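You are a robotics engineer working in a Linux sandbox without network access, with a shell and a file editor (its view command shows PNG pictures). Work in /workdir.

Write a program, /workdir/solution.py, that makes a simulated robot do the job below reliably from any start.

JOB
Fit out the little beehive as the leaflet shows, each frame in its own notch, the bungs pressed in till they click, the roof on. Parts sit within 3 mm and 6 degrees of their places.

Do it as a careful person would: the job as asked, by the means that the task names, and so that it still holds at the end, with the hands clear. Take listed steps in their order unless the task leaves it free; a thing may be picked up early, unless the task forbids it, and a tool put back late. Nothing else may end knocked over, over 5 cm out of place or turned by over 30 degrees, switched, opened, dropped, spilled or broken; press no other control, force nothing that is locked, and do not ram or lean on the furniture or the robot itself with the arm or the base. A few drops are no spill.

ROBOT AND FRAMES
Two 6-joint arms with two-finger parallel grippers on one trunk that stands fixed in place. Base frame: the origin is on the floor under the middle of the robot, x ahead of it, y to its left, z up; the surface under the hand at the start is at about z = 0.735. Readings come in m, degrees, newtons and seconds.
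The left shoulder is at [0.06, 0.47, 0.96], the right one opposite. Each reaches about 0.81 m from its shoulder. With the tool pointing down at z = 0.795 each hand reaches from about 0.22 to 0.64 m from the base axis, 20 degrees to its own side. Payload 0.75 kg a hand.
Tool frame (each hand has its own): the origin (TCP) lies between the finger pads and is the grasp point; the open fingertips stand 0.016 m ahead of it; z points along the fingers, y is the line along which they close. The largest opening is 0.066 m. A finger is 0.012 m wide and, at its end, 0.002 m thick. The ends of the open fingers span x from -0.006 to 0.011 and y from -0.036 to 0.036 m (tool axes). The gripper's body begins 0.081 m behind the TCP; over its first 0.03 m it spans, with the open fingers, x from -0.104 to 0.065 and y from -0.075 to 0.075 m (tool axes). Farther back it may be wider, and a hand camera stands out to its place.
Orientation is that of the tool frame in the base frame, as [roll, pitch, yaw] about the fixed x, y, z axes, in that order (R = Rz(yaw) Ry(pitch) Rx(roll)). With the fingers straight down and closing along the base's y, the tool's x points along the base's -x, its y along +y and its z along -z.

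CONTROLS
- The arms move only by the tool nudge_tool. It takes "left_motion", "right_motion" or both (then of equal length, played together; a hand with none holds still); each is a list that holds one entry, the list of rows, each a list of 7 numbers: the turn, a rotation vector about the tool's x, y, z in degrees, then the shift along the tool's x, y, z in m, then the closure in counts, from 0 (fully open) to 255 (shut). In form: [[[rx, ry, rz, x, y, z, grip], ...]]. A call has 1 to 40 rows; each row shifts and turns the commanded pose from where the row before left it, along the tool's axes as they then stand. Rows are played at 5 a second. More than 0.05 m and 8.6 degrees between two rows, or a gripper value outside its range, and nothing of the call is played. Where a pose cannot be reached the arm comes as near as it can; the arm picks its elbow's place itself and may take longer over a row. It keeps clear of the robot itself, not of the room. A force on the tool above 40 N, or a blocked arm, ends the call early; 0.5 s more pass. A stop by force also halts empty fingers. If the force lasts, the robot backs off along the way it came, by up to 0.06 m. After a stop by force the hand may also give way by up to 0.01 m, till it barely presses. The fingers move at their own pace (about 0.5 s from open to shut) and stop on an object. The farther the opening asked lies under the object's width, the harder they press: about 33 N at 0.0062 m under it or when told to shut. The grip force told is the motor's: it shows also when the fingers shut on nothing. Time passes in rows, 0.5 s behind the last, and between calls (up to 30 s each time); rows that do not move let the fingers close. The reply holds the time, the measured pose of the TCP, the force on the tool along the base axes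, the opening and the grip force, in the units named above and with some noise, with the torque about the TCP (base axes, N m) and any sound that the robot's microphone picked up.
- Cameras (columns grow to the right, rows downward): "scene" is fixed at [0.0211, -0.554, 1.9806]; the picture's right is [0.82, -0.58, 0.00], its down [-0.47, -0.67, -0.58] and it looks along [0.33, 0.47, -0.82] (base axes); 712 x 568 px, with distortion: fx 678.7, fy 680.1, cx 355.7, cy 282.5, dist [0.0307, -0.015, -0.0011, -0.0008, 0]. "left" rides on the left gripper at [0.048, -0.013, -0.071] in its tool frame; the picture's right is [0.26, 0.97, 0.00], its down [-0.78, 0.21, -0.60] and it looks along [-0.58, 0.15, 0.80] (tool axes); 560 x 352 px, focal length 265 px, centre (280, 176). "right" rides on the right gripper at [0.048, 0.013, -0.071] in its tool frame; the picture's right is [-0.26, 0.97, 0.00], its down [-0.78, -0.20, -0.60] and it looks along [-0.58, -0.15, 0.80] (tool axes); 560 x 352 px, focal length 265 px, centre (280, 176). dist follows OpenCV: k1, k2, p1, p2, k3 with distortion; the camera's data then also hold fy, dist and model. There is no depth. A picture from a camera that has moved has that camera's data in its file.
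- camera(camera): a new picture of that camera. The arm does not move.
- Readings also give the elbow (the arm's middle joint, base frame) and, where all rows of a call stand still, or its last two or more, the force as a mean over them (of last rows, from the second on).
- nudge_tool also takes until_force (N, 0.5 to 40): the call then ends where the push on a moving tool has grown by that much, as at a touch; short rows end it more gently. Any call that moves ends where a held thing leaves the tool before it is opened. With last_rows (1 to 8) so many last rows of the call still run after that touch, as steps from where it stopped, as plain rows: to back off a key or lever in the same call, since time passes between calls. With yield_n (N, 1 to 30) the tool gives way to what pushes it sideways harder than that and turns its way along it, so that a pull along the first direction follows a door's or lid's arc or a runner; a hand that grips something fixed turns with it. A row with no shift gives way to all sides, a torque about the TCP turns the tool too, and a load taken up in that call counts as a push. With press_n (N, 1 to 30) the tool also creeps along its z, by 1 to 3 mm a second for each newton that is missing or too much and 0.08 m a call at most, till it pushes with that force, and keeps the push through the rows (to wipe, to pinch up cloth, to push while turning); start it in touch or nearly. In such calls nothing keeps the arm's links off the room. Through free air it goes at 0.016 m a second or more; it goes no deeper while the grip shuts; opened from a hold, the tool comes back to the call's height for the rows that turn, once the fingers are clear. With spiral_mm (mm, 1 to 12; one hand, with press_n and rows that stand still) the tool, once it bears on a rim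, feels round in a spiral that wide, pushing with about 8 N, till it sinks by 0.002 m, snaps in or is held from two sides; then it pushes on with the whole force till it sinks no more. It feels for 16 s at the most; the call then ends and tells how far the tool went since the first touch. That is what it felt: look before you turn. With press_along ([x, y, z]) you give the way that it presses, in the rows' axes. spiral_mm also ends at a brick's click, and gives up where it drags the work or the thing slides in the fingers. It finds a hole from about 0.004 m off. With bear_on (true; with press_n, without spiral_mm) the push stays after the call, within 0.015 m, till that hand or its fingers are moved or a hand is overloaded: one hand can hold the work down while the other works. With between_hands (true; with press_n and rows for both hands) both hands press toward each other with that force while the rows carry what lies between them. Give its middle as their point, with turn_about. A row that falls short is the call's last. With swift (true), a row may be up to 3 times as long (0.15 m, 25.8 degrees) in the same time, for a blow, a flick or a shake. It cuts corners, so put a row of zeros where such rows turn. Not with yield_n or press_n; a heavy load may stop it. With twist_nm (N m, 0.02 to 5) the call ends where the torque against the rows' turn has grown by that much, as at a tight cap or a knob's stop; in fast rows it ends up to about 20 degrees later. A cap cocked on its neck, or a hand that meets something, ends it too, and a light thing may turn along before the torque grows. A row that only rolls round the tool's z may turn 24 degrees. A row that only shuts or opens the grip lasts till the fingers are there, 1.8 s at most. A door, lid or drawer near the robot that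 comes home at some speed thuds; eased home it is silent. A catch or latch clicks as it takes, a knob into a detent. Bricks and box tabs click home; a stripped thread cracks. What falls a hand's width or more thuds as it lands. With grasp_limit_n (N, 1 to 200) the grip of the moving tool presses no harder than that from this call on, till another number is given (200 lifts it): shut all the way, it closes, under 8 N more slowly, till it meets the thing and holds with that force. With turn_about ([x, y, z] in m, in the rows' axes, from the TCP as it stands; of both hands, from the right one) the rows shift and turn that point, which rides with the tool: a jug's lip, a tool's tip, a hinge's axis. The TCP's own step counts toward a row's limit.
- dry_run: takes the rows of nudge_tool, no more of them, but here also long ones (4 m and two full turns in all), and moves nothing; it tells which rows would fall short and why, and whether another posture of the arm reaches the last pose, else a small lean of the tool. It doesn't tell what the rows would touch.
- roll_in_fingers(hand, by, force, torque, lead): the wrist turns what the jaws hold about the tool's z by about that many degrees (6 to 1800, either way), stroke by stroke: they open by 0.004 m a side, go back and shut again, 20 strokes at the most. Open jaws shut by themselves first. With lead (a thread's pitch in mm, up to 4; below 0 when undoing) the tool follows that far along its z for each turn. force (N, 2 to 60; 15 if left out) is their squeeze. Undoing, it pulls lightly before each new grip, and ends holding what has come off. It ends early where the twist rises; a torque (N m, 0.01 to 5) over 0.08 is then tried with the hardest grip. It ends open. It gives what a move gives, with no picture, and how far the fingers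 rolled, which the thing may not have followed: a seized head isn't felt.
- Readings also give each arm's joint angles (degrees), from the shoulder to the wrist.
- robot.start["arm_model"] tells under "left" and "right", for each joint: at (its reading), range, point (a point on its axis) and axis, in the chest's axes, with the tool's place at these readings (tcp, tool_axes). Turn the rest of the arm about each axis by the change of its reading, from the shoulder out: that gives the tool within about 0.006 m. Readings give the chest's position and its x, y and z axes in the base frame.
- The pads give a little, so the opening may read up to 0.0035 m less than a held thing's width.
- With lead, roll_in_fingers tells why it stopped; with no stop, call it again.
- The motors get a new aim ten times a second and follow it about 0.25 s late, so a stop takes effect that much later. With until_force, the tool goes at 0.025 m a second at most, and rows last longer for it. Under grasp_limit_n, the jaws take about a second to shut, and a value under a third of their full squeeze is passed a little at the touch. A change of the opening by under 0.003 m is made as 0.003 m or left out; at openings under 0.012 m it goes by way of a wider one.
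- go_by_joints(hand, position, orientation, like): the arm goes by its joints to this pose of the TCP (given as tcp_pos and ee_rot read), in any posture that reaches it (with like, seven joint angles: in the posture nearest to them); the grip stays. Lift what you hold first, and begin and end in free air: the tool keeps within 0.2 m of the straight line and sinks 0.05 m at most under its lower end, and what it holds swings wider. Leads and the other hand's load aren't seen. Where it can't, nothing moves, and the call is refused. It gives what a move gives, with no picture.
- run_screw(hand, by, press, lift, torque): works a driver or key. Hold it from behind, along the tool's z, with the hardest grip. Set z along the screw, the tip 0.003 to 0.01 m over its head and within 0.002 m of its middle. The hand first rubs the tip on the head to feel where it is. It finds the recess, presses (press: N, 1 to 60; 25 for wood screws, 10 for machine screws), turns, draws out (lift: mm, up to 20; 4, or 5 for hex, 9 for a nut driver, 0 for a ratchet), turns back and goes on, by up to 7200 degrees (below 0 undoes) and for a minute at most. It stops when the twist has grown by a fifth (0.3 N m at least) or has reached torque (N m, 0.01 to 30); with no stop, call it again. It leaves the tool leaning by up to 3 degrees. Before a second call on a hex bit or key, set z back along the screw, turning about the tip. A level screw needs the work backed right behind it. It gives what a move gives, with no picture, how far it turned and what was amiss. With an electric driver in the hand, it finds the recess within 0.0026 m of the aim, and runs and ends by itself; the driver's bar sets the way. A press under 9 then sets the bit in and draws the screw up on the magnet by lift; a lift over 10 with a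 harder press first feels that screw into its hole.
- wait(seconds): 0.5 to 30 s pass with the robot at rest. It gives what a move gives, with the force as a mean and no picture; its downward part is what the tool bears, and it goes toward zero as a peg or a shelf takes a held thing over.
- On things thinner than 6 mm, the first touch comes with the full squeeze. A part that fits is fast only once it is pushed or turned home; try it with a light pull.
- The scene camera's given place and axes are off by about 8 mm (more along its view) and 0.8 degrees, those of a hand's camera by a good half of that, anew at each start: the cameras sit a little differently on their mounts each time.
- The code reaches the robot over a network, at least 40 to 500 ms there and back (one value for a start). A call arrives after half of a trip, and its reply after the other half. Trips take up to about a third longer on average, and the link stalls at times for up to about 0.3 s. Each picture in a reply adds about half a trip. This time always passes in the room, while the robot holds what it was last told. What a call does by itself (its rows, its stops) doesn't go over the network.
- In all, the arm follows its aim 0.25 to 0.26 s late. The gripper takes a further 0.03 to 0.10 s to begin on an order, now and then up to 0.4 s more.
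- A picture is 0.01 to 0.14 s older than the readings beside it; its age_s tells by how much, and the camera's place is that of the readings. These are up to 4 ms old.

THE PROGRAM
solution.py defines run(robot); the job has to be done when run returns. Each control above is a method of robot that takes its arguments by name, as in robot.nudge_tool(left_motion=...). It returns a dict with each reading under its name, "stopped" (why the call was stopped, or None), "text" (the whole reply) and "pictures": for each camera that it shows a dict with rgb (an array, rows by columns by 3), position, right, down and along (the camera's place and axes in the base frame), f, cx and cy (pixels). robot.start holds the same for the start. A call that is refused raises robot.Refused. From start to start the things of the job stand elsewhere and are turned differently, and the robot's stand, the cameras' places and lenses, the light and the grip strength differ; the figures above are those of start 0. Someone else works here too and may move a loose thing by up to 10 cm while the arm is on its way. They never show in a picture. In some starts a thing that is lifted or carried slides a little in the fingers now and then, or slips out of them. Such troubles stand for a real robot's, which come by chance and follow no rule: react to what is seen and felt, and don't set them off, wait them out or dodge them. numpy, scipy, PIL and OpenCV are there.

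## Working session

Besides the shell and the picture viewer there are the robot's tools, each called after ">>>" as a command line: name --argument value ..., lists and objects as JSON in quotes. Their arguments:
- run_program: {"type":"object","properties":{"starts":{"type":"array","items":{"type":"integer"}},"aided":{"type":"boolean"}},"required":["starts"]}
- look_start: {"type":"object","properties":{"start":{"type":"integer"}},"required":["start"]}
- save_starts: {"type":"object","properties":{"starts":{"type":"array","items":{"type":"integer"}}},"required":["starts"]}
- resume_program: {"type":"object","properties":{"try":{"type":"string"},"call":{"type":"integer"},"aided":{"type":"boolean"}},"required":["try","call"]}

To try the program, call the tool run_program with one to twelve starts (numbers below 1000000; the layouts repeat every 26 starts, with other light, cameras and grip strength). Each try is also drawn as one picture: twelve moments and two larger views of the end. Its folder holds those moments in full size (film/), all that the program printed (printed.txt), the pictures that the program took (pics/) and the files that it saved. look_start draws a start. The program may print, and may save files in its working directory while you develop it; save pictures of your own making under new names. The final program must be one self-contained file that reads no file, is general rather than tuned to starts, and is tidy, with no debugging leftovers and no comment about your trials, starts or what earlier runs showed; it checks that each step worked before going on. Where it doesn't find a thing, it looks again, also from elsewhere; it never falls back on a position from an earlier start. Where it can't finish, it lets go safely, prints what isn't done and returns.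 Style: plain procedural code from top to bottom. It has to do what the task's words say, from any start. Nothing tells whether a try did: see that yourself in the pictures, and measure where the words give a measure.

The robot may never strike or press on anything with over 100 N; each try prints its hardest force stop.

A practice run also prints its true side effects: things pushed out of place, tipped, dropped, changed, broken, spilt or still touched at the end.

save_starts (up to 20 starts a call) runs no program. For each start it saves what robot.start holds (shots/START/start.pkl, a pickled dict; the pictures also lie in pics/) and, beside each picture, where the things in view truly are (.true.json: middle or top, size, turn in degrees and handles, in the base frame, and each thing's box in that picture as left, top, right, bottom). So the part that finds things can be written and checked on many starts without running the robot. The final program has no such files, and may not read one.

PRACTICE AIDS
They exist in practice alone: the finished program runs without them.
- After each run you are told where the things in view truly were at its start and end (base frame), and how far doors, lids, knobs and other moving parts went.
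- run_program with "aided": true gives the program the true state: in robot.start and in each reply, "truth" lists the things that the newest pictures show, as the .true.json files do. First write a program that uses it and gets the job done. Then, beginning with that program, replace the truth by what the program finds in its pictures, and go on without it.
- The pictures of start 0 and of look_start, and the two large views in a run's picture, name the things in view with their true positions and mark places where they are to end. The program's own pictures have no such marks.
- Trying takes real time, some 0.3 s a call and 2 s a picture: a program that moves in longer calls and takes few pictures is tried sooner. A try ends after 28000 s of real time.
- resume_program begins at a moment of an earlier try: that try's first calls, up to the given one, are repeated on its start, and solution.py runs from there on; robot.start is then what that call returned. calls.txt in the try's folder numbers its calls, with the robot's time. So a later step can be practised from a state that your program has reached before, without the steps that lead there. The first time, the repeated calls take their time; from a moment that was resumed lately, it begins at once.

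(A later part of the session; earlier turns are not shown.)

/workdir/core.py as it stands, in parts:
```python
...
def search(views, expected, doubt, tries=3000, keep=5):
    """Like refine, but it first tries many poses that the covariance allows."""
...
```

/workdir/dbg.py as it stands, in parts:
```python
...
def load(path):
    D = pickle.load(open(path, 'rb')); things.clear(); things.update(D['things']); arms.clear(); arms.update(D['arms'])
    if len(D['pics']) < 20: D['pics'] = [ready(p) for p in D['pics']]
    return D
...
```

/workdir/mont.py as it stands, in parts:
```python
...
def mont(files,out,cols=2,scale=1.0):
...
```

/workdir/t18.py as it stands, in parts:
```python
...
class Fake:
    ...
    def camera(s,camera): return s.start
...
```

```bash
cd /workdir; awk '$2>1250 && $2<1900' runs/049_start149/calls.txt | awk '{printf "%s:%s:%s  ", $1,$2,substr($4,1,3)} END {print ""}' | fold -w 200; ls runs/049_start149/pics | grep png | sort -n | awk -F_ '$1>640 && $1<960' | tr '\n' ' '; cat mont.py; cat xr.py; cat ev.py
```

```text
637:1254.8:nud  638:1256.8:nud  639:1265.9:nud  640:1266.1:cam  641:1266.3:cam  642:1268.8:nud  643:1269.7:nud  644:1270.5:nud  645:1271.4:nud  646:1272.3:nud  647:1273.2:nud  648:1274.0:nud  649:1274
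.9:nud  650:1275.8:nud  651:1275.9:cam  652:1276.1:cam  653:1277.5:nud  654:1280.2:nud  655:1289.3:nud  656:1291.6:nud  657:1300.2:nud  658:1300.3:cam  659:1305.2:nud  660:1305.4:cam  661:1310.2:nud  
662:1310.3:cam  663:1312.9:nud  664:1313.7:nud  665:1314.6:nud  666:1315.5:nud  667:1316.3:nud  668:1317.9:nud  669:1319.6:nud  670:1319.8:cam  671:1328.4:nud  672:1338.3:nud  673:1341.0:nud  674:1341
.1:cam  675:1341.3:cam  676:1343.5:nud  677:1344.5:nud  678:1345.3:nud  679:1346.2:nud  680:1347.1:nud  681:1347.9:nud  682:1348.8:nud  683:1349.7:nud  684:1349.8:cam  685:1350.1:cam  686:1351.6:nud  
687:1354.3:nud  688:1363.5:nud  689:1366.2:nud  690:1369.9:nud  691:1370.0:cam  692:1379.3:nud  693:1383.0:nud  694:1385.3:nud  695:1386.1:nud  696:1387.0:nud  697:1387.9:nud  698:1388.7:nud  699:1389
.6:nud  700:1390.5:nud  701:1391.3:nud  702:1392.2:nud  703:1393.1:nud  704:1395.2:nud  705:1397.2:nud  706:1398.1:nud  707:1399.0:nud  708:1399.8:nud  709:1400.7:nud  710:1401.6:nud  711:1402.5:nud  
712:1403.4:nud  713:1404.3:nud  714:1405.1:nud  715:1406.0:nud  716:1406.9:nud  717:1409.0:nud  718:1411.2:nud  719:1412.1:nud  720:1413.0:nud  721:1413.9:nud  722:1414.8:nud  723:1415.7:nud  724:1416
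.5:nud  725:1417.4:nud  726:1418.3:nud  727:1419.1:nud  728:1421.2:nud  729:1423.3:nud  730:1424.1:nud  731:1425.0:nud  732:1425.9:nud  733:1426.7:nud  734:1427.6:nud  735:1428.5:nud  736:1429.3:nud  
737:1430.2:nud  738:1431.1:nud  739:1432.1:nud  740:1432.9:nud  741:1433.8:nud  742:1434.7:nud  743:1436.7:nud  744:1438.8:nud  745:1440.6:nud  746:1441.4:nud  747:1442.3:nud  748:1443.3:nud  749:1444
.1:nud  750:1445.0:nud  751:1445.9:nud  752:1446.7:nud  753:1447.6:nud  754:1448.5:nud  755:1449.3:nud  756:1450.3:nud  757:1451.2:nud  758:1452.0:nud  759:1452.9:nud  760:1455.2:nud  761:1459.7:nud  
762:1459.8:cam  763:1464.7:nud  764:1464.8:cam  765:1467.7:nud  766:1468.5:nud  767:1469.4:nud  768:1470.3:nud  769:1471.2:nud  770:1472.2:nud  771:1473.9:nud  772:1474.1:cam  773:1482.1:nud  774:1482
.3:cam  775:1484.2:nud  776:1485.1:nud  777:1485.9:nud  778:1486.8:nud  779:1487.7:nud  780:1488.5:nud  781:1489.4:nud  782:1490.3:nud  783:1491.1:nud  784:1491.3:cam  785:1492.6:nud  786:1495.1:nud  
787:1499.6:nud  788:1499.8:cam  789:1507.9:nud  790:1516.6:nud  791:1518.5:nud  792:1518.6:cam  793:1521.3:nud  794:1522.2:nud  795:1523.0:nud  796:1523.9:nud  797:1524.8:nud  798:1525.7:nud  799:1527
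.2:nud  800:1528.9:nud  801:1529.0:cam  802:1537.1:nud  803:1547.3:nud  804:1548.2:nud  805:1548.4:cam  806:1548.6:cam  807:1551.0:nud  808:1551.8:nud  809:1552.7:nud  810:1553.5:nud  811:1554.5:nud  
812:1555.4:nud  813:1556.3:nud  814:1556.4:cam  815:1556.7:cam  816:1558.4:nud  817:1560.7:nud  818:1569.5:nud  819:1574.6:nud  820:1574.8:cam  821:1584.4:nud  822:1592.7:nud  823:1592.8:cam  824:1600
.0:nud  825:1600.2:cam  826:1611.8:nud  827:1616.1:nud  828:1616.3:cam  829:1625.1:nud  830:1633.6:nud  831:1633.8:cam  832:1650.2:nud  833:1650.3:cam  834:1659.9:nud  835:1662.6:nud  836:1662.7:cam  
837:1665.3:nud  838:1666.2:nud  839:1667.0:nud  840:1667.9:nud  841:1668.8:nud  842:1669.6:nud  843:1670.7:nud  844:1672.4:nud  845:1672.5:cam  846:1674.4:nud  847:1684.1:nud  848:1686.7:nud  849:1686
.9:cam  850:1687.1:cam  851:1689.5:wai  852:1698.3:nud  853:1701.0:nud  854:1702.3:nud  855:1712.0:nud  856:1712.1:cam  857:1712.4:cam  858:1715.3:wai  859:1723.9:nud  860:1725.0:nud  861:1734.2:nud  
862:1734.4:cam  863:1734.6:cam  864:1737.4:wai  865:1745.7:nud  866:1747.0:nud  867:1756.6:nud  868:1756.8:cam  869:1757.0:cam  870:1759.1:nud  871:1760.8:nud  872:1761.6:nud  873:1762.5:nud  874:1763
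.4:nud  875:1764.2:nud  876:1765.1:nud  877:1765.3:cam  878:1765.5:cam  879:1767.3:nud  880:1767.5:cam  881:1767.7:cam  882:1769.8:nud  883:1770.6:nud  884:1771.5:nud  885:1772.4:nud  886:1773.2:nud  
887:1774.1:nud  888:1775.0:nud  889:1775.1:cam  890:1775.4:cam  891:1777.2:nud  892:1777.3:cam  893:1777.6:cam  894:1779.7:nud  895:1780.6:nud  896:1781.5:nud  897:1782.3:nud  898:1783.2:nud  899:1784
.0:nud  900:1784.9:nud  901:1785.8:nud  902:1786.0:cam  903:1786.2:cam  904:1788.0:nud  905:1788.2:cam  906:1788.4:cam  907:1790.5:nud  908:1792.2:nud  909:1793.0:nud  910:1793.9:nud  911:1794.8:nud  
912:1795.7:nud  913:1796.5:nud  914:1797.4:nud  915:1797.6:cam  916:1797.8:cam  917:1799.7:nud  918:1799.8:cam  919:1800.1:cam  920:1802.4:nud  921:1803.2:nud  922:1804.1:nud  923:1805.0:nud  924:1805
.8:nud  925:1806.7:nud  926:1807.6:nud  927:1807.7:cam  928:1808.0:cam  929:1809.9:nud  930:1810.0:cam  931:1810.3:cam  932:1812.3:nud  933:1813.2:nud  934:1814.2:nud  935:1815.0:nud  936:1815.9:nud  
937:1816.9:nud  938:1817.8:nud  939:1818.6:nud  940:1818.8:cam  941:1819.0:cam  942:1821.1:nud  943:1822.8:wai  944:1831.5:nud  945:1832.6:nud  946:1841.8:nud  947:1841.9:cam  948:1842.2:cam  949:1844
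.9:wai  950:1853.2:nud  951:1854.3:nud  952:1863.6:nud  953:1863.8:cam  954:1864.0:cam  955:1867.0:wai  956:1875.3:nud  957:1876.4:nud  958:1885.8:nud  959:1886.0:cam  960:1886.2:cam  961:1888.6:nud  
962:1889.5:nud  963:1890.4:nud  964:1891.2:nud  965:1892.1:nud  966:1893.0:nud  967:1893.8:nud  968:1894.7:nud  969:1894.9:cam  970:1895.1:cam  971:1897.2:nud  
663_right.png 664_left.png 669_right.png 673_left.png 676_left.png 686_left.png 691_left.png 692_right.png 702_left.png 703_right.png 710_right.png 712_right.png 714_right.png 722_right.png 726_right.png 727_left.png 736_right.png 737_left.png 744_right.png 816_right.png 818_right.png 826_right.png 828_right.png 838_right.png 842_right.png 847_left.png 856_left.png 860_left.png 861_right.png 869_left.png 870_right.png 875_right.png 878_left.png 881_left.png 884_left.png 887_left.png 889_left.png 892_left.png 901_left.png 906_left.png 907_right.png 913_left.png 914_right.png 919_left.png 920_right.png 925_left.png 926_right.png 934_left.png 935_right.png 937_left.png 938_right.png 946_left.png 947_right.png 950_left.png 951_right.png import sys,cv2,numpy as np
def mont(files,out,cols=2,scale=1.0):
    ims=[cv2.imread(f) if isinstance(f,str) else f for f in files]
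    ims=[cv2.resize(i,None,fx=scale,fy=scale,interpolation=cv2.INTER_CUBIC if scale>1 else cv2.INTER_AREA) for i in ims]
    h=max(i.shape[0] for i in ims); w=max(i.shape[1] for i in ims)
    rows=(len(ims)+cols-1)//cols
    M=np.zeros((rows*h,cols*w,3),np.uint8)
    for k,i in enumerate(ims):
        M[k//cols*h:k//cols*h+i.shape[0],k%cols*w:k%cols*w+i.shape[1]]=i
        if isinstance(files[k],str): cv2.putText(M,files[k][-34:],(k%cols*w+4,k//cols*h+14),0,0.45,(0,255,255),1)
    cv2.imwrite(out,M)
if __name__=='__main__':
    mont(sys.argv[4:],sys.argv[1],int(sys.argv[2]),float(sys.argv[3]))
_run = run
def run(robot):
    try: _run(Spy(robot))
    finally: dump()
# per-run summary: troubles, attempts, own misses and (aided) true misses
import sys,re,glob,pickle,os,numpy as np
np.set_printoptions(precision=1,suppress=True,linewidth=220)
PL={'entrance block':[(-72.55,0,788)],'landing board':[(-105,0,765.6)],'honey frame':[(0,97,814.2),(0,-39,814.2)],'foundation frame':[(0,63,814.2),(0,-5,814.2)],'brood frame':[(0,29,814.2)],'queen excluder':[(0,-66,811.2)],'frame feeder':[(0,-95,812.9)],'crown board':[(0,0,871.8)],'feed hole bung':[(0,69.5,871),(0,-69.5,871)],'hive roof':[(0,0,883)]}
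for d in sorted(sum((glob.glob('runs/'+a+'*') for a in sys.argv[1:]),[])):
    L=open(d+'/notes.txt').read().split('\n')
    print('==',d,L[-2][:14])
    print('  attempts',' '.join('%s:%s'%(re.search(r'seated (.*) drop',l).group(1).replace(' ','')[:7],l.split()[-1]) for l in L if ' seated ' in l),'| presses',sum('] press' in l for l in L))
    for l in L:
        if re.search('TROUBLE|STOP|GONE|NOT FOUND|HIVE MOVED',l): print('  ',l[:130])
    M={}
    for l in L:
        m=re.search(r'MISS (.*) \[(.*)\] (.*)',l)
        if m: M[m.group(1)]=(np.array(m.group(2).split(),float),float(m.group(3)))
    print('  own ',' '.join('%s %.1f/%.0f'%(k.replace(' ','')[:7],np.linalg.norm(v[0]),v[1]) for k,v in M.items() if 'bung' not in k))
    if not os.path.exists(d+'/log.pkl'): continue
    last={}
    for p in pickle.load(open(d+'/log.pkl','rb'))['pics']:
        h=[t for t in p['truth'] or [] if t['name']=='mating hive box']
        if not h: continue
        a=np.radians(h[0]['yaw']+90); R=np.array([[np.cos(a),np.sin(a),0],[-np.sin(a),np.cos(a),0],[0,0,1]])
        for t in p['truth']:
            for k,place in enumerate(PL.get(t['name'],[])):
                e=R@(np.array(t['centre'])-[*h[0]['centre'][:2],0])*1000-[29.1,0,0]-place
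                if np.linalg.norm(e)<15: last[t['name'][:7]+str(k)]=(e,t['tilt'],(t['yaw']-h[0]['yaw']+90)%180-90)
    if last: print('  true',' '.join('%s %.1f/%d/%d'%(k,np.linalg.norm(e),t,y*('feed h' not in k))+(str(e) if np.linalg.norm(e)>2.2 else '') for k,(e,t,y) in last.items()))
```

```bash
cd /workdir; cat > pm.py <<'EOF'
# montage of a run's own pictures by call number: pm.py RUN first last out [cols scale]
import sys,glob,os,cv2,numpy as np
from mont import mont
d=sys.argv[1]
cams=[l.split() for l in open(d+'/calls.txt') if 'camera' in l]
pics=sorted(glob.glob(d+'/pics/*.png'),key=lambda f:int(os.path.basename(f).split('_')[0]))
pics=pics[len(pics)-len(cams):]
ims=[]
for c,p in zip(cams,pics):
    if int(sys.argv[2])<=int(c[0])<=int(sys.argv[3]):
        i=cv2.imread(p); cv2.putText(i,'call %s t %s %s'%(c[0],c[1],os.path.basename(p)),(4,16),0,0.55,(0,255,255),2); ims.append(i)
print(len(cams),len(pics),len(ims))
mont(ims,sys.argv[4],int(sys.argv[5]) if len(sys.argv)>5 else 3,float(sys.argv[6]) if len(sys.argv)>6 else 1)
EOF
python pm.py runs/049_start149 800 850 v/m.png 3 0.95
```

```text
271 271 15
```

View /workdir/v/m.png

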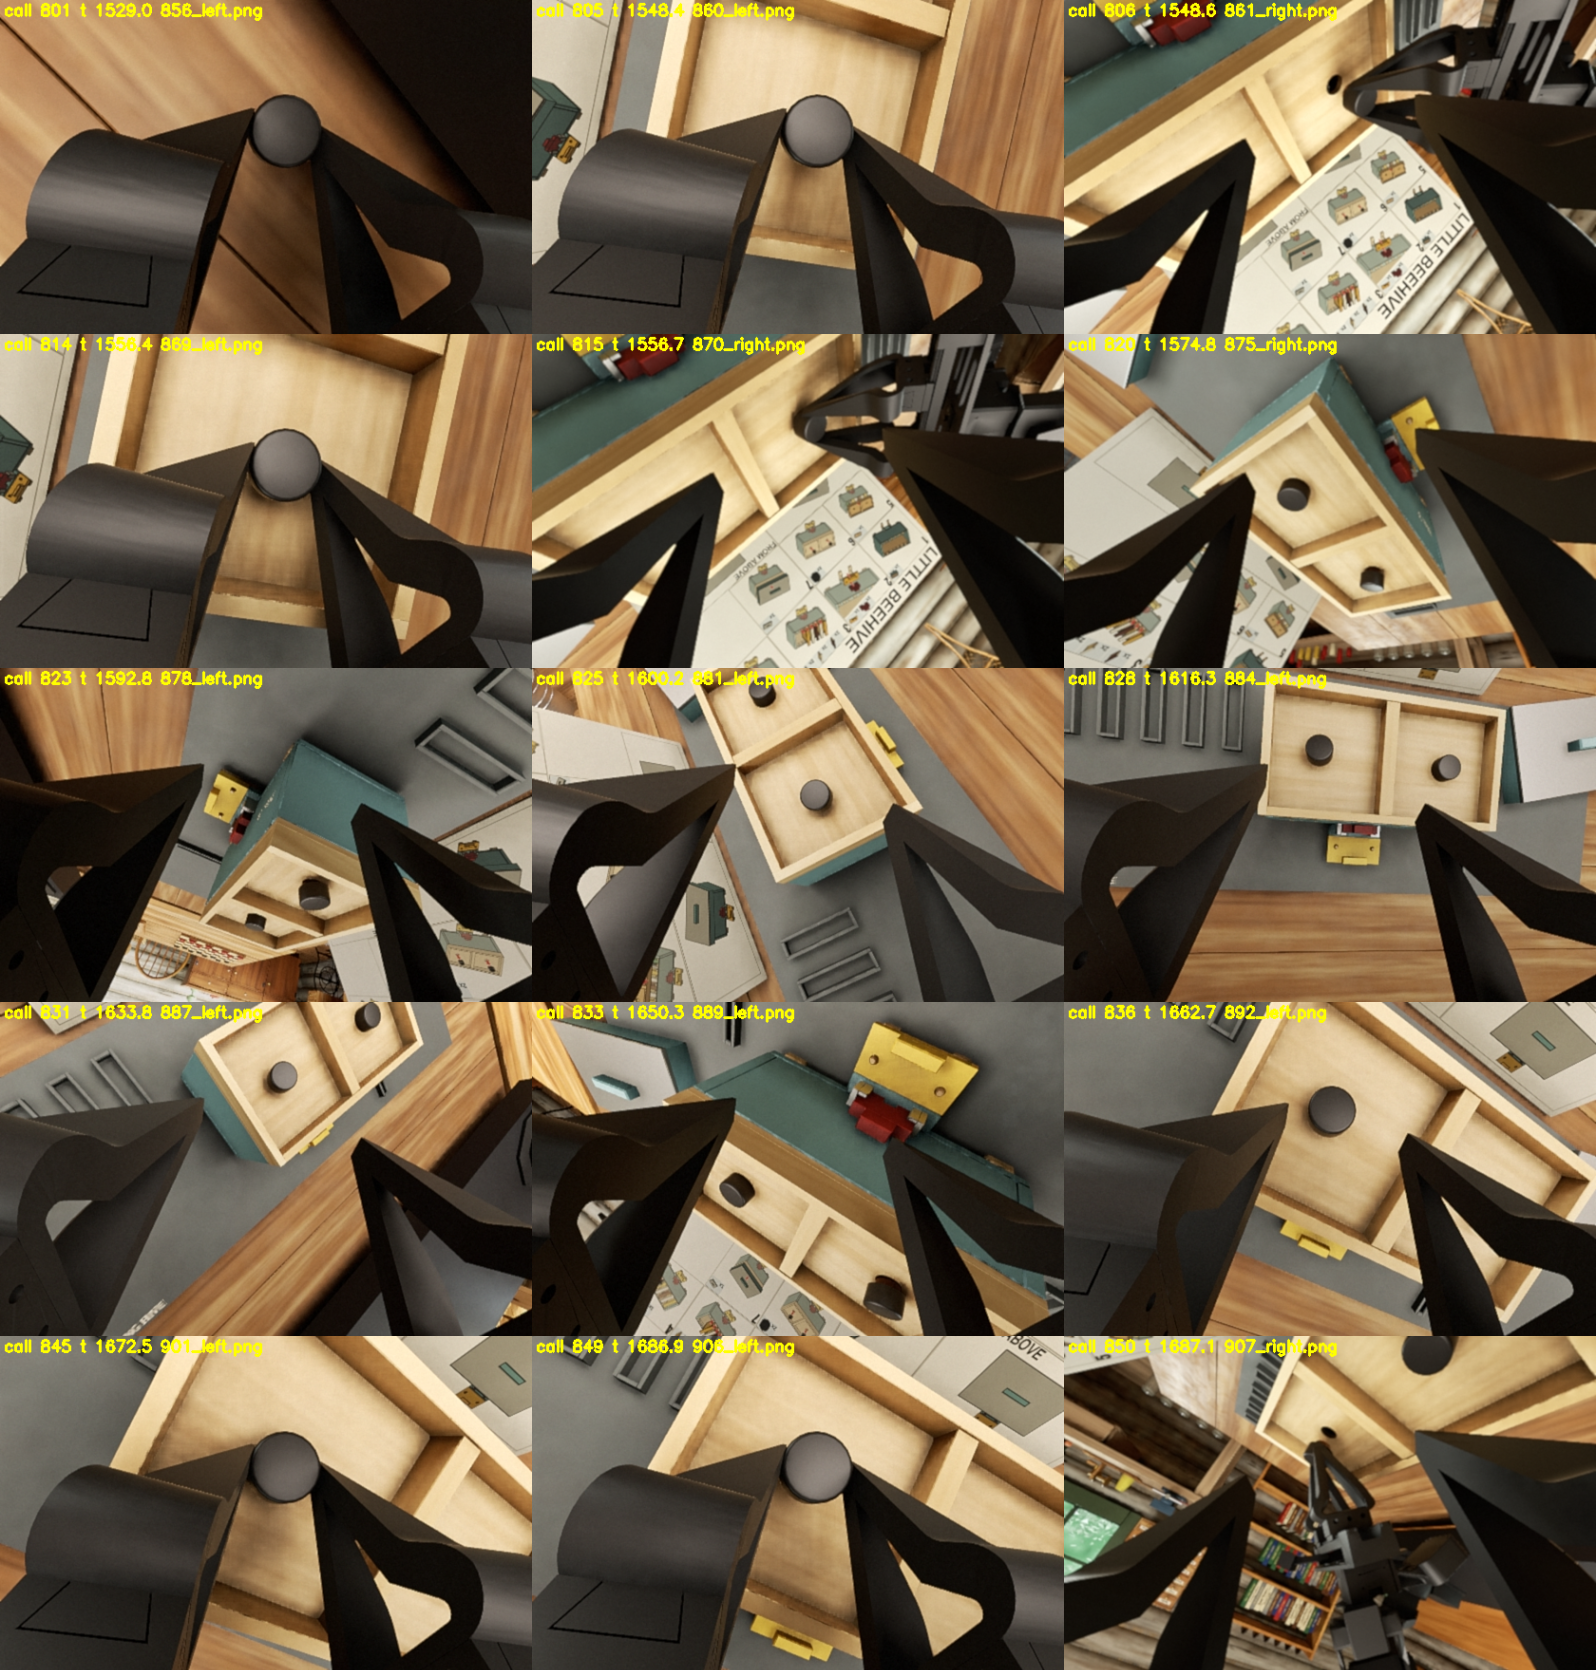

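```bash
cd /workdir; cp solution.py v/solution_048.py
cat > solution.py <<'EOF'
def run(robot):
    seen = {}
    for reply in [robot.start] + [robot.camera(camera=c) for c in ('left', 'scene')]:
        for t in reply.get('truth') or []:
            seen[t['name'], round(t['centre'][1], 2)] = t
    for t in seen.values():
        if t['name'] in ('feed hole bung', 'crown board', 'mating hive box'):
            print(t['name'], t['centre'], t.get('tilt'), t.get('yaw'))
EOF
cat mk.sh; cat dbg.py
```

```text
#!/bin/bash
# mk.sh [extra run files]: with files, a debugging build; without, the clean program
cd /workdir
cat src/[a-y]_*.py > core.py
if [ -n "$1" ]; then cat core.py dbg.py "$@" > solution.py; else grep -v '#D$' core.py > solution.py; fi
python3 -c "import ast;ast.parse(open('solution.py').read())"
# ---- debugging aids (not in the final program)
import pickle, time, os
np.set_printoptions(precision=2, suppress=True, linewidth=220)
LOG = []
def short(v):
    if isinstance(v, dict) and 'score' in v: return 'score %.2f n %d strain %.1f at %s' % (v['score'], v['count'], v['strain'], short(v['pose']))
    if isinstance(v, np.ndarray) and v.shape == (4, 4): return str(np.r_[v[:3, 3] * 1000, Rotation.from_matrix(v[:3, :3]).as_euler('xyz', degrees=True)].round(1))
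    if isinstance(v, float): return '%.4g' % v
    return str(v)
CLOCK = {'t': 0, 'calls': 0}
def say(*a):
    with open('notes.txt', 'a') as f: print(*a, file=f)
def note(*a): say('[%d %.0fs]' % (CLOCK['calls'], CLOCK['t']), *map(short, a))
def draw(picture, items, scale=2, flip=True):
    im = cv2.resize((255 * (picture['rgb'][..., ::-1] / 255.) ** 0.75).astype(np.uint8), None, fx=scale, fy=scale, interpolation=cv2.INTER_CUBIC)
    for k, (M, T) in enumerate(items):
        i = shown(picture, M, T, [it for m, it in enumerate(items) if m != k])
        for u in (project(picture, apply(picture['view'] @ T, M['points'][i])) + 0.5) * scale - 0.5:
            cv2.circle(im, (int(u[0] * 16), int(u[1] * 16)), 9, (255, 0, 255), -1, cv2.LINE_AA, 4)
    return im[::-1, ::-1].copy() if flip and 'q' in picture else im
PICS = []
class Spy:
    def __init__(s, robot): s.robot, s.start, s.Refused = robot, robot.start, robot.Refused
    def __getattr__(s, name):
        def call(**k):
            r = getattr(s.robot, name)(**k); CLOCK['calls'] += 1; CLOCK['t'] = r.get('t', CLOCK['t']); CLOCK['last'] = r
            if name == 'nudge_tool': LOG.append(dict(call=CLOCK['calls'], k=k, r={a: b for a, b in r.items() if a not in ('pictures', 'truth')}, before={h: (a['q'].copy(), a['command'].copy()) for h, a in arms.items()}))
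            if r.get('truth'): CLOCK['truth'] = r['truth']
            if r.get('stopped') or 'short' in r.get('text', ''): note('STOP', r.get('stopped'), [l for l in r['text'].split('\n') if 'short' in l])
            return r
        return call
_photograph = photograph
def photograph(robot, camera):
    p = _photograph(robot, camera); p['camera'] = camera; p['call'] = CLOCK['calls']; p['truth'] = CLOCK['last'].get('truth')
    p['things'] = {k: dict(v) for k, v in things.items()}; p['arms'] = {k: dict(v, **{'open view': None}) for k, v in arms.items()}; p['tag'] = CLOCK.get('tag')
    PICS.append({k: v for k, v in p.items() if k not in ('light', 'hidden', 'hsv')}); return p
def dump():
    pickle.dump(dict(pics=[{k: v for k, v in p.items() if isinstance(k, str) and k not in ('light', 'hidden', 'hsv')} for p in PICS], things=things, arms={k: dict(v, **{'open view': None}) for k, v in arms.items()}, log=LOG), open('log.pkl', 'wb'))
def load(path):
    D = pickle.load(open(path, 'rb')); things.clear(); things.update(D['things']); arms.clear(); arms.update(D['arms'])
    if len(D['pics']) < 20: D['pics'] = [ready(p) for p in D['pics']]
    return D
def ready(p):
    p = dict(develop(p), view=p['view']); a = p['arms']
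    if 'q' in p:
        p['hidden'] = mask_of(p, finger_solids(p['width']), inverse(a[p['camera']]['camera'] @ p['view']))
    keep = dict(arms); arms.update(a)
    for h in HANDS:
        if h != p['camera'] and (a[h]['held'] or p['camera'] == 'scene'): p['hidden'] |= mask_of(p, finger_solids(a[h]['width']) + HAND_BODY, tool_pose(h))
    arms.update(keep)
    return p
def restore(p):
    things.clear(); things.update({k: dict(v) for k, v in p['things'].items()}); arms.clear(); arms.update({k: dict(v) for k, v in p['arms'].items()})
TRACE = []
def trace():
    say('   lower', ' | '.join('%.1f %.1f %.1f r%.1f o%.0f f%.0f' % tuple(t) for t in (TRACE if len(TRACE) < 9 else TRACE[:2] + TRACE[-6:])), '(%d)' % len(TRACE)); TRACE.clear()
def checkpoint():
    slim = {h: dict(a, **{'open view': {k: v for k, v in a['open view'].items() if k in ('f', 'cx', 'cy', 'hidden', 'rgb')}}) for h, a in arms.items()}
    pickle.dump(dict(things=things, arms=slim, scene=scene), open('ck%d.pkl' % CLOCK['calls'], 'wb')); note('CHECKPOINT')
def resume(path):
    D = pickle.load(open(path, 'rb')); things.update(D['things']); arms.update(D['arms']); scene.update(D['scene']); CLOCK['calls'] = int(path.split('ck')[-1][:-4])
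def homes(): return sum(leaflet(), [])
```

>>> resume_program --try "049_start149" --call 836 --aided true

```text
start 149: the program ran to its end; ended at 1663 s after 2 calls; force stops 0; side effects: none; picture: runs/050_start149/film.png
truly, at the start (base frame, m): mating hive box middle [0.526, 0.015, 0.802], turned -90.0 degrees; honey frame middle [0.633, 0.358, 0.785], turned -90.0 degrees; foundation frame middle [0.633, 0.202, 0.785], turned -90.0 degrees; brood frame middle [0.633, 0.41, 0.785], turned -90.0 degrees; foundation frame middle [0.633, 0.254, 0.785], turned -90.0 degrees; honey frame middle [0.633, 0.306, 0.785], turned -90.0 degrees; queen excluder middle [0.455, -0.17, 0.787], turned -90.0 degrees; frame feeder middle [0.455, -0.235, 0.786], turned -90.0 degrees; landing board middle [0.421, -0.33, 0.754], turned 165.0 degrees; entrance block middle [0.292, -0.131, 0.757], turned -61.0 degrees; crown board middle [0.418, 0.289, 0.759], turned 43.0 degrees; hive roof middle [0.646, -0.366, 0.773], turned -77.0 degrees; feed hole bung middle [0.496, -0.315, 0.755], turned -179.0 degrees; feed hole bung middle [0.333, -0.376, 0.746], turned 136.0 degrees
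truly, at the end (base frame, m): mating hive box middle [0.525, 0.016, 0.802], turned -90.0 degrees; landing board middle [0.45, 0.016, 0.766], turned -90.0 degrees; entrance block middle [0.482, 0.017, 0.788], turned 90.0 degrees; crown board middle [0.555, 0.016, 0.872], turned 90.0 degrees; hive roof middle [0.646, -0.366, 0.773], turned -77.0 degrees; feed hole bung middle [0.557, 0.088, 0.877], turned -76.0 degrees; hive parts board middle [0.545, 0.015, 0.745], turned -90.0 degrees; beehive leaflet middle [0.82, 0.015, 0.868], turned -90.0 degrees
mating hive box [0.525, 0.016, 0.802] 0 -90.0
crown board [0.555, 0.016, 0.872] 0 90.0
feed hole bung [0.557, 0.088, 0.877] 12 -76.0
feed hole bung [0.555, -0.054, 0.871] 0 -135.0
```

```bash
cd /workdir; cp v/solution_048.py solution.py; grep -n '#D' src/i_move.py src/j_job.py | cut -c1-220; grep -n -i "bung" runs/047_start105/notes.txt | cut -c1-200 | head -40
```

```text
src/i_move.py:33:        note('hover again', error * 1000)  #D
src/i_move.py:43:        TRACE.append(np.r_[error * 1000, np.degrees(np.linalg.norm(twist)), owed * 1000, arm['force'][2]])  #D
src/i_move.py:46:            trace()  #D
src/i_move.py:62:        note('centre', error * 1000)  #D
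src/i_move.py:74:            note('lift short', (tool_pose(hand, path[-1]) - tool_pose(hand))[2, 3] * 1000)  #D
src/i_move.py:95:    note('held', name, len(pictures), 'score %.2f n %d' % (fit['score'], fit['count']), shift(-PAD) @ inverse(tool) @ fit['pose'] @ inverse(thing['in tool']) @ shift(PAD), 'width %.1f' % (arms[hand]['wid
src/i_move.py:111:    note('before', name, fit, inverse(thing['pose']) @ fit['pose'], 'opening', arm['grip'])  #D
src/i_move.py:127:    note('closed', arm['width'], width)  #D
src/i_move.py:162:    note('watch', len(q), *([tool_pose(other, q[scores.argmax()]) @ arms[other]['camera']] if len(q) else []))  #D
src/i_move.py:175:        note('base', 'score %.2f n %d strain %.1f' % (fit['score'], fit['count'], fit['strain']), inverse(T) @ fit['pose'])  #D
src/i_move.py:256:            note('gate', gates[0], 'end', end, 'heights %.1f %.1f' % (heights.min() * 1000, heights.max() * 1000), inverse(goal @ thing['in tool']) @ tool_pose(hand) @ thing['in tool'])  #D
src/i_move.py:263:            note('seated', name, 'drop', drop, 'attempt', attempt)  #D
src/i_move.py:301:    note('press', force, arm['force'], sounds[-1], 'height %.1f' % (height * 1000))  #D
src/j_job.py:9:    if np.linalg.norm(miss) < 0.02: note('MISS', name, miss * 1000, angle)  #D
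src/j_job.py:44:    note('LAY ASIDE', name, goal)  #D
src/j_job.py:84:            note('TROUBLE', trouble)  #D
src/j_job.py:137:                checkpoint()  #D
src/j_job.py:147:        checkpoint()  #D
18:[58 222s] spot first bung 9  score 0.63 n 153 strain 0.3 at [ 488.4 -251.9  744.5    0.2    1.4    0.3]
19:[58 222s] spot second bung 9  score 0.60 n 163 strain 0.1 at [ 428.  -251.4  745.3    0.5    1.6    0.1]
373:[758 1519s] confirm first bung score 0.50 n 70 strain 0.2 at [ 488.6 -251.4  744.5    0.1    1.5    0.3]
374:[758 1519s] PLAN first bung right 7.044 (1, 0) [ 489.2 -259.4  769.  -178.4  -25.1   89.7] False
375:[760 1524s] before first bung score 0.54 n 96 strain 0.0 at [ 488.4 -251.4  744.6   -0.     1.5    0.2] [-0.2 -0.   0.1 -0.1 -0.  -0.1] opening 0.044
378:[768 1533s] held first bung 1 score 0.66 n 71 [-1.2 -0.   2.3 -0.   0.9 -0. ] width 26.0 SLID
379:[770 1540s] held first bung 1 score 0.62 n 72 [-0.1 -0.1  0.2 -0.   0.  -0. ] width 26.0 
381:[779 1548s] held first bung 1 score 0.64 n 73 [-0.1 -0.1  0.1 -0.  -0.  -0. ] width 26.0 
384:[779 1548s] seated first bung drop 0 attempt 0
385:[783 1556s] confirm first bung score 0.61 n 78 strain 0.1 at [253.2  18.9 734.3  -0.2  -0.2  47.6]
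386:[783 1556s] PLAN first bung left 2.676 (1, 0) [ 261.    24.   758.1 -179.8  -34.8 -147.6] True
387:[787 1575s] before first bung score 0.67 n 98 strain 0.8 at [253.4  19.9 733.5  -0.3  -0.1  47.6] [ 0.9  0.5 -1.5 -0.1  0.  -0. ] opening 0.05
390:[795 1585s] held first bung 1 score 0.72 n 69 [ 0.1 -0.1  0.1 -0.  -0.1 -0. ] width 26.0 
394:[800 1604s] held first bung 2 score 0.70 n 112 [ 0.1 -0.4 -0.8 -0.1 -0.1 -0. ] width 26.0 
398:[811 1613s] held first bung 2 score 0.59 n 107 [ 0.1  0.2 -0.4 -0.  -0.6 -0. ] width 26.2 
401:[811 1613s] seated first bung drop 0.004 attempt 0
403:[817 1631s] confirm first bung score 0.76 n 90 strain 0.4 at [559.9 134.5 863.2   0.5  -0.8 105.3]
404:[817 1631s] MISS first bung [ 0.97 -0.63  2.05] 0.8656
405:[817 1631s] MISS first bung [ 0.97 -0.63  2.05] 0.8656
415:[877 1721s] confirm second bung score 0.48 n 67 strain 0.0 at [ 428.1 -251.3  745.3    0.4    1.6    0.1]
416:[877 1721s] PLAN second bung right 3.163 (1, 0) [ 423.6 -242.7  767.6  178.5  -38.9  -58.9] True
417:[879 1729s] before second bung score 0.60 n 105 strain 0.0 at [ 428.2 -251.3  745.     0.4    1.8   -0.1] [ 0.1  0.  -0.2  0.   0.2 -0.2] opening 0.05
420:[887 1738s] held second bung 1 score 0.69 n 78 [-1.5 -0.2  2.5  0.  -0.3  0. ] width 26.0 SLID
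424:[892 1758s] held second bung 2 score 0.62 n 105 [ 0.2  0.5 -0.8  0.   0.2  0. ] width 26.0 
428:[901 1766s] held second bung 2 score 0.65 n 94 [ 0.  -0.1 -0.3  0.  -0.1  0. ] width 26.0 
431:[901 1766s] seated second bung drop 0.004 attempt 0
434:[907 1790s] confirm second bung score 0.78 n 80 strain 1.0 at [559.9  -6.  862.1  -0.1  -1.3  75.8]
435:[907 1790s] MISS second bung [-0.66 -2.15  1.32] 1.158
436:[907 1790s] MISS second bung [-0.66 -2.15  1.32] 1.158
```

```bash
cd /workdir; cat > t93.py <<'EOF'
# true pose of each bung when first seen after release in its hole, with own estimate and presses needed
import sys,re,glob,pickle,os,numpy as np
np.set_printoptions(precision=1,suppress=True,linewidth=220)
for d in sorted(sum((glob.glob('runs/'+a+'*') for a in sys.argv[1:]),[])):
    if not os.path.exists(d+'/log.pkl'): continue
    L=open(d+'/notes.txt').read().split('\n'); P=pickle.load(open(d+'/log.pkl','rb'))['pics']
    for i,l in enumerate(L):
        if re.search('seated .* bung drop 0.004',l):
            call=int(l[1:].split()[0]); gate=[x for x in L[:i] if '] gate' in x][-1]
            out=[]
            for ps in ([p for p in P if p['call']<=call][::-1][:2],[p for p in P if p['call']>call][:1]):
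                for p in ps:
                    c=[t for t in p['truth'] or [] if t['name']=='crown board']; b=[t for t in p['truth'] or [] if t['name']=='feed hole bung' and t['centre'][2]>0.86]
                    nm=re.search('seated (.*) drop',l).group(1); cr=p['things']['crown board']['pose']; y=cr[1,1]*(0.0695 if 'first' in nm else -0.0695)
                    b=[t for t in b if c and abs(t['centre'][1]-c[0]['centre'][1]-y)<0.03]
                    if b:
                        a=np.radians(c[0]['yaw']%180-90)
                        out.append('%s t%d'%((np.array(b[0]['centre'])-c[0]['centre']-[-np.sin(a)*y,y,-0.001])*1000,b[0]['tilt'])); break
                else: out.append('-')
            rest=L[i+1:]; end=next((k for k,x in enumerate(rest) if 'PLAN' in x),len(rest))
            miss=next((x for x in rest if 'MISS' in x),'')
            print(d[5:],'h',' '.join(gate.split('heights')[1].split()[:2]),'| held',out[0],'| free',out[1],'| own',miss.split('bung')[-1][:28],'| presses',sum('] press' in x for x in rest[:end])-2)
EOF
python t93.py 046 047
```

```text
046_start100 h 4.7 5.0 | held [-2.6  0.6  6. ] t5 | free [1.4 0.6 5. ] t11 | own  [1.01 0.71 4.05] 0.4676 | presses 3
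046_start100 h 4.7 5.0 | held [-0.6  0.5  5. ] t2 | free [-0.6  0.5  5. ] t2 | own  [0.57 0.34 3.76] 0.3316 | presses 3
046_start101 h 5.0 5.4 | held [0.  0.5 6. ] t1 | free [0.  0.5 6. ] t1 | own  [0.94 0.24 4.05] 0.1108 | presses 3
046_start101 h 5.0 5.2 | held [-1.  -0.5  6. ] t3 | free [-1.  -0.5  6. ] t3 | own  [-1.12 -1.58  3.9 ] 0.7337 | presses 3
046_start102 h 2.3 2.4 | held [ 1.  -0.5  6. ] t3 | free [ 1.  -0.5  6. ] t3 | own  [-0.66 -2.17  3.61] 1.143 | presses 3
046_start102 h 3.3 5.2 | held [0.  0.5 6. ] t2 | free [0.  0.5 6. ] t2 | own  [ 0.2  -1.29  3.94] 0.7996 | presses 2
046_start103 h 5.0 5.3 | held [ 1.2 -0.5  6. ] t2 | free [ 1.2 -0.5  6. ] t1 | own  [-0.62  0.42  5.18] 1.085 | presses 3
046_start103 h 4.9 5.3 | held [-0.2  0.5  6. ] t2 | free [-0.2  0.5  6. ] t2 | own  [-1.61 -0.75  4.3 ] 0.5066 | presses 3
046_start104 h 5.2 5.4 | held [-1.   0.5  6. ] t0 | free [-1.   0.5  6. ] t0 | own  [ 0.95 -0.66  2.48] 0.4247 | presses 3
046_start104 h 4.2 4.5 | held [-0.2  0.5  5. ] t1 | free [-0.2  0.5  5. ] t1 | own  [ 1.   -1.87  2.76] 0.8522 | presses 3
046_start106 h 5.1 5.2 | held [ 1.  -1.5  7. ] t4 | free [0.  2.5 5. ] t8 | own  [-0.21  1.67  4.29] 1.327 | presses 2
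046_start106 h 5.6 6.0 | held [ 0.  -0.5  6. ] t2 | free [ 0.  -0.5  6. ] t2 | own  [1.   0.22 4.4 ] 1.111 | presses 3
046_start109 h 5.6 5.8 | held [0.  0.5 6. ] t0 | free [0.  0.5 6. ] t1 | own  [ 1.23 -0.    3.93] 0.2732 | presses 3
046_start109 h 5.0 5.1 | held [ 1.  -0.5  5. ] t1 | free [ 1.  -0.5  5. ] t1 | own  [0.79 1.01 2.22] 0.4841 | presses 3
046_start110 h 5.8 5.9 | held [-0.2 -0.5  6. ] t2 | free [-0.2  0.5  6. ] t1 | own  [ 1.71 -0.11  2.71] 0.9717 | presses 3
046_start110 h 4.9 5.1 | held [-1.  -0.5  6. ] t1 | free [-1.  -0.5  6. ] t1 | own  [1.27 0.07 2.45] 0.4287 | presses 3
046_start112 h 5.7 5.9 | held [-0.2 -0.5  6. ] t1 | free [-0.2 -0.5  6. ] t1 | own  [0.66 0.31 5.32] 0.4923 | presses 2
046_start112 h 5.0 5.2 | held [ 0.2 -0.5  6. ] t1 | free [ 0.2 -0.5  6. ] t1 | own  [0.92 0.26 4.14] 0.292 | presses 3
046_start116 h 5.4 5.5 | held [-0.2 -0.5  6. ] t3 | free [-0.2 -0.5  6. ] t3 | own  [1.02 0.77 3.73] 0.3955 | presses 3
046_start116 h 5.1 5.3 | held [0.2 0.5 6. ] t5 | free [0.2 0.5 6. ] t5 | own  [0.96 1.21 3.74] 0.9223 | presses 5
046_start121 h 3.6 5.8 | held [0.  0.5 6. ] t1 | free [0.  0.5 6. ] t1 | own  [1.6  1.67 5.53] 3.061 | presses 2
046_start121 h 5.2 5.7 | held [ 1.  -0.5  6. ] t1 | free [ 1.  -0.5  6. ] t1 | own  [0.72 0.65 4.7 ] 1.176 | presses 3
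046_start88 h 4.3 4.6 | held [ 0.2 -0.5  6. ] t1 | free [ 0.2 -0.5  6. ] t1 | own  [-1.55  0.04  3.37] 1.43 | presses 3
046_start88 h 4.6 4.9 | held [-0.2  0.5  5. ] t1 | free [-0.2  0.5  5. ] t1 | own  [-0.41 -0.08  4.23] 0.3553 | presses 2
047_start105 h 5.3 5.5 | held [0.  0.5 6. ] t1 | free [0.  0.5 6. ] t1 | own  [ 0.97 -0.63  2.05] 0.8656 | presses 2
047_start105 h 4.8 5.3 | held [-0.2 -0.5  6. ] t2 | free [-0.2 -0.5  6. ] t1 | own  [-0.66 -2.15  1.32] 1.158 | presses 2
047_start107 h 3.4 3.6 | held [0.  0.5 5. ] t1 | free [0.  0.5 5. ] t1 | own  [1.15 0.46 2.55] 0.1081 | presses 3
047_start107 h 3.2 4.8 | held [ 0.  -0.5  6. ] t1 | free [ 0.  -0.5  6. ] t1 | own  [0.9  0.08 4.1 ] 0.4394 | presses 3
047_start108 h 4.1 6.3 | held [-1.   0.5  5. ] t2 | free [-1.   0.5  5. ] t2 | own  [-0.13 -0.79  2.08] 0.8251 | presses 3
047_start108 h 5.6 5.6 | held [-1.2 -0.5  6. ] t1 | free [-1.2 -0.5  6. ] t1 | own  [ 0.51 -0.29  3.66] 0.2411 | presses 3
047_start111 h 5.4 5.6 | held [-0.4  0.5  7. ] t1 | free [-0.4  0.5  6. ] t1 | own  [-0.23  0.46  5.75] 0.1165 | presses 3
047_start111 h 5.1 5.2 | held [0.2 0.5 6. ] t4 | free [-1.8 -1.5  5. ] t7 | own  [-1.42 -2.75  3.58] 1.381 | presses 6
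047_start113 h 5.1 5.3 | held [0.  0.5 6. ] t1 | free [0.  0.5 6. ] t0 | own  [0.34 0.78 5.32] 0.3686 | presses 3
047_start113 h 5.5 6.5 | held [-1.   0.5  6. ] t4 | free [-1.   0.5  6. ] t4 | own  [0.77 0.81 5.03] 0.726 | presses 2
047_start115 h 5.3 5.5 | held [0.  0.5 6. ] t2 | free [0.  0.5 6. ] t2 | own  [0.65 0.68 4.66] 0.3566 | presses 2
047_start115 h 4.3 4.4 | held [ 0.  -0.5  6. ] t3 | free [ 0.  -0.5  6. ] t3 | own  [-0.06  1.47  3.59] 0.9975 | presses 3
047_start117 h 5.1 5.4 | held [ 0.2 -0.5  6. ] t2 | free [ 0.2 -0.5  6. ] t2 | own  [-0.99 -0.48  4.28] 0.1495 | presses 3
047_start117 h 5.0 5.4 | held [-0.2  0.5  6. ] t2 | free [-0.2  0.5  6. ] t2 | own  [-0.82 -1.03  4.08] 1.155 | presses 3
047_start118 h 5.1 5.3 | held [0.  0.5 6. ] t1 | free [-1.   0.5  6. ] t1 | own  [0.26 0.76 4.25] 0.5915 | presses 2
047_start118 h 5.4 5.7 | held [ 1.  -0.5  6. ] t1 | free [ 1.  -0.5  6. ] t1 | own  [ 1.21 -0.42  4.72] 0.2939 | presses 2
047_start122 h 5.7 5.9 | held [ 0.  -0.5  7. ] t2 | free [ 0.  -0.5  7. ] t2 | own  [0.76 0.66 5.1 ] 0.6335 | presses 3
047_start122 h 5.7 5.7 | held [ 0.  -0.5  6. ] t3 | free [ 0.  -0.5  6. ] t3 | own  [0.78 0.39 3.22] 0.4976 | presses 3
047_start123 h 6.1 6.4 | held [ 1.  -0.5  7. ] t4 | free [ 1.  -0.5  6. ] t4 | own  [-2.28 -0.81  3.22] 1.751 | presses 3
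047_start123 h 4.8 5.0 | held [0.  0.5 5. ] t1 | free [0.  0.5 5. ] t2 | own  [-0.02 -0.82  3.82] 0.4396 | presses 2
047_start124 h 5.3 5.4 | held [0.  0.5 6. ] t4 | free [0.  0.5 6. ] t4 | own  [0.66 1.14 3.93] 0.748 | presses 3
047_start124 h 4.4 4.8 | held [ 0.  -0.5  6. ] t1 | free [ 0.  -0.5  6. ] t1 | own  [ 0.07 -0.54  3.72] 0.4346 | presses 3
047_start125 h 4.4 5.0 | held [-0.4  0.5  6. ] t1 | free [-0.4  0.5  6. ] t1 | own  [-0.65  1.12  5.82] 1.231 | presses 2
047_start125 h 4.6 4.9 | held [ 0.4 -0.6  6. ] t1 | free [ 0.4 -0.6  6. ] t1 | own  [ 0.13 -0.28  2.39] 0.2679 | presses 2
```

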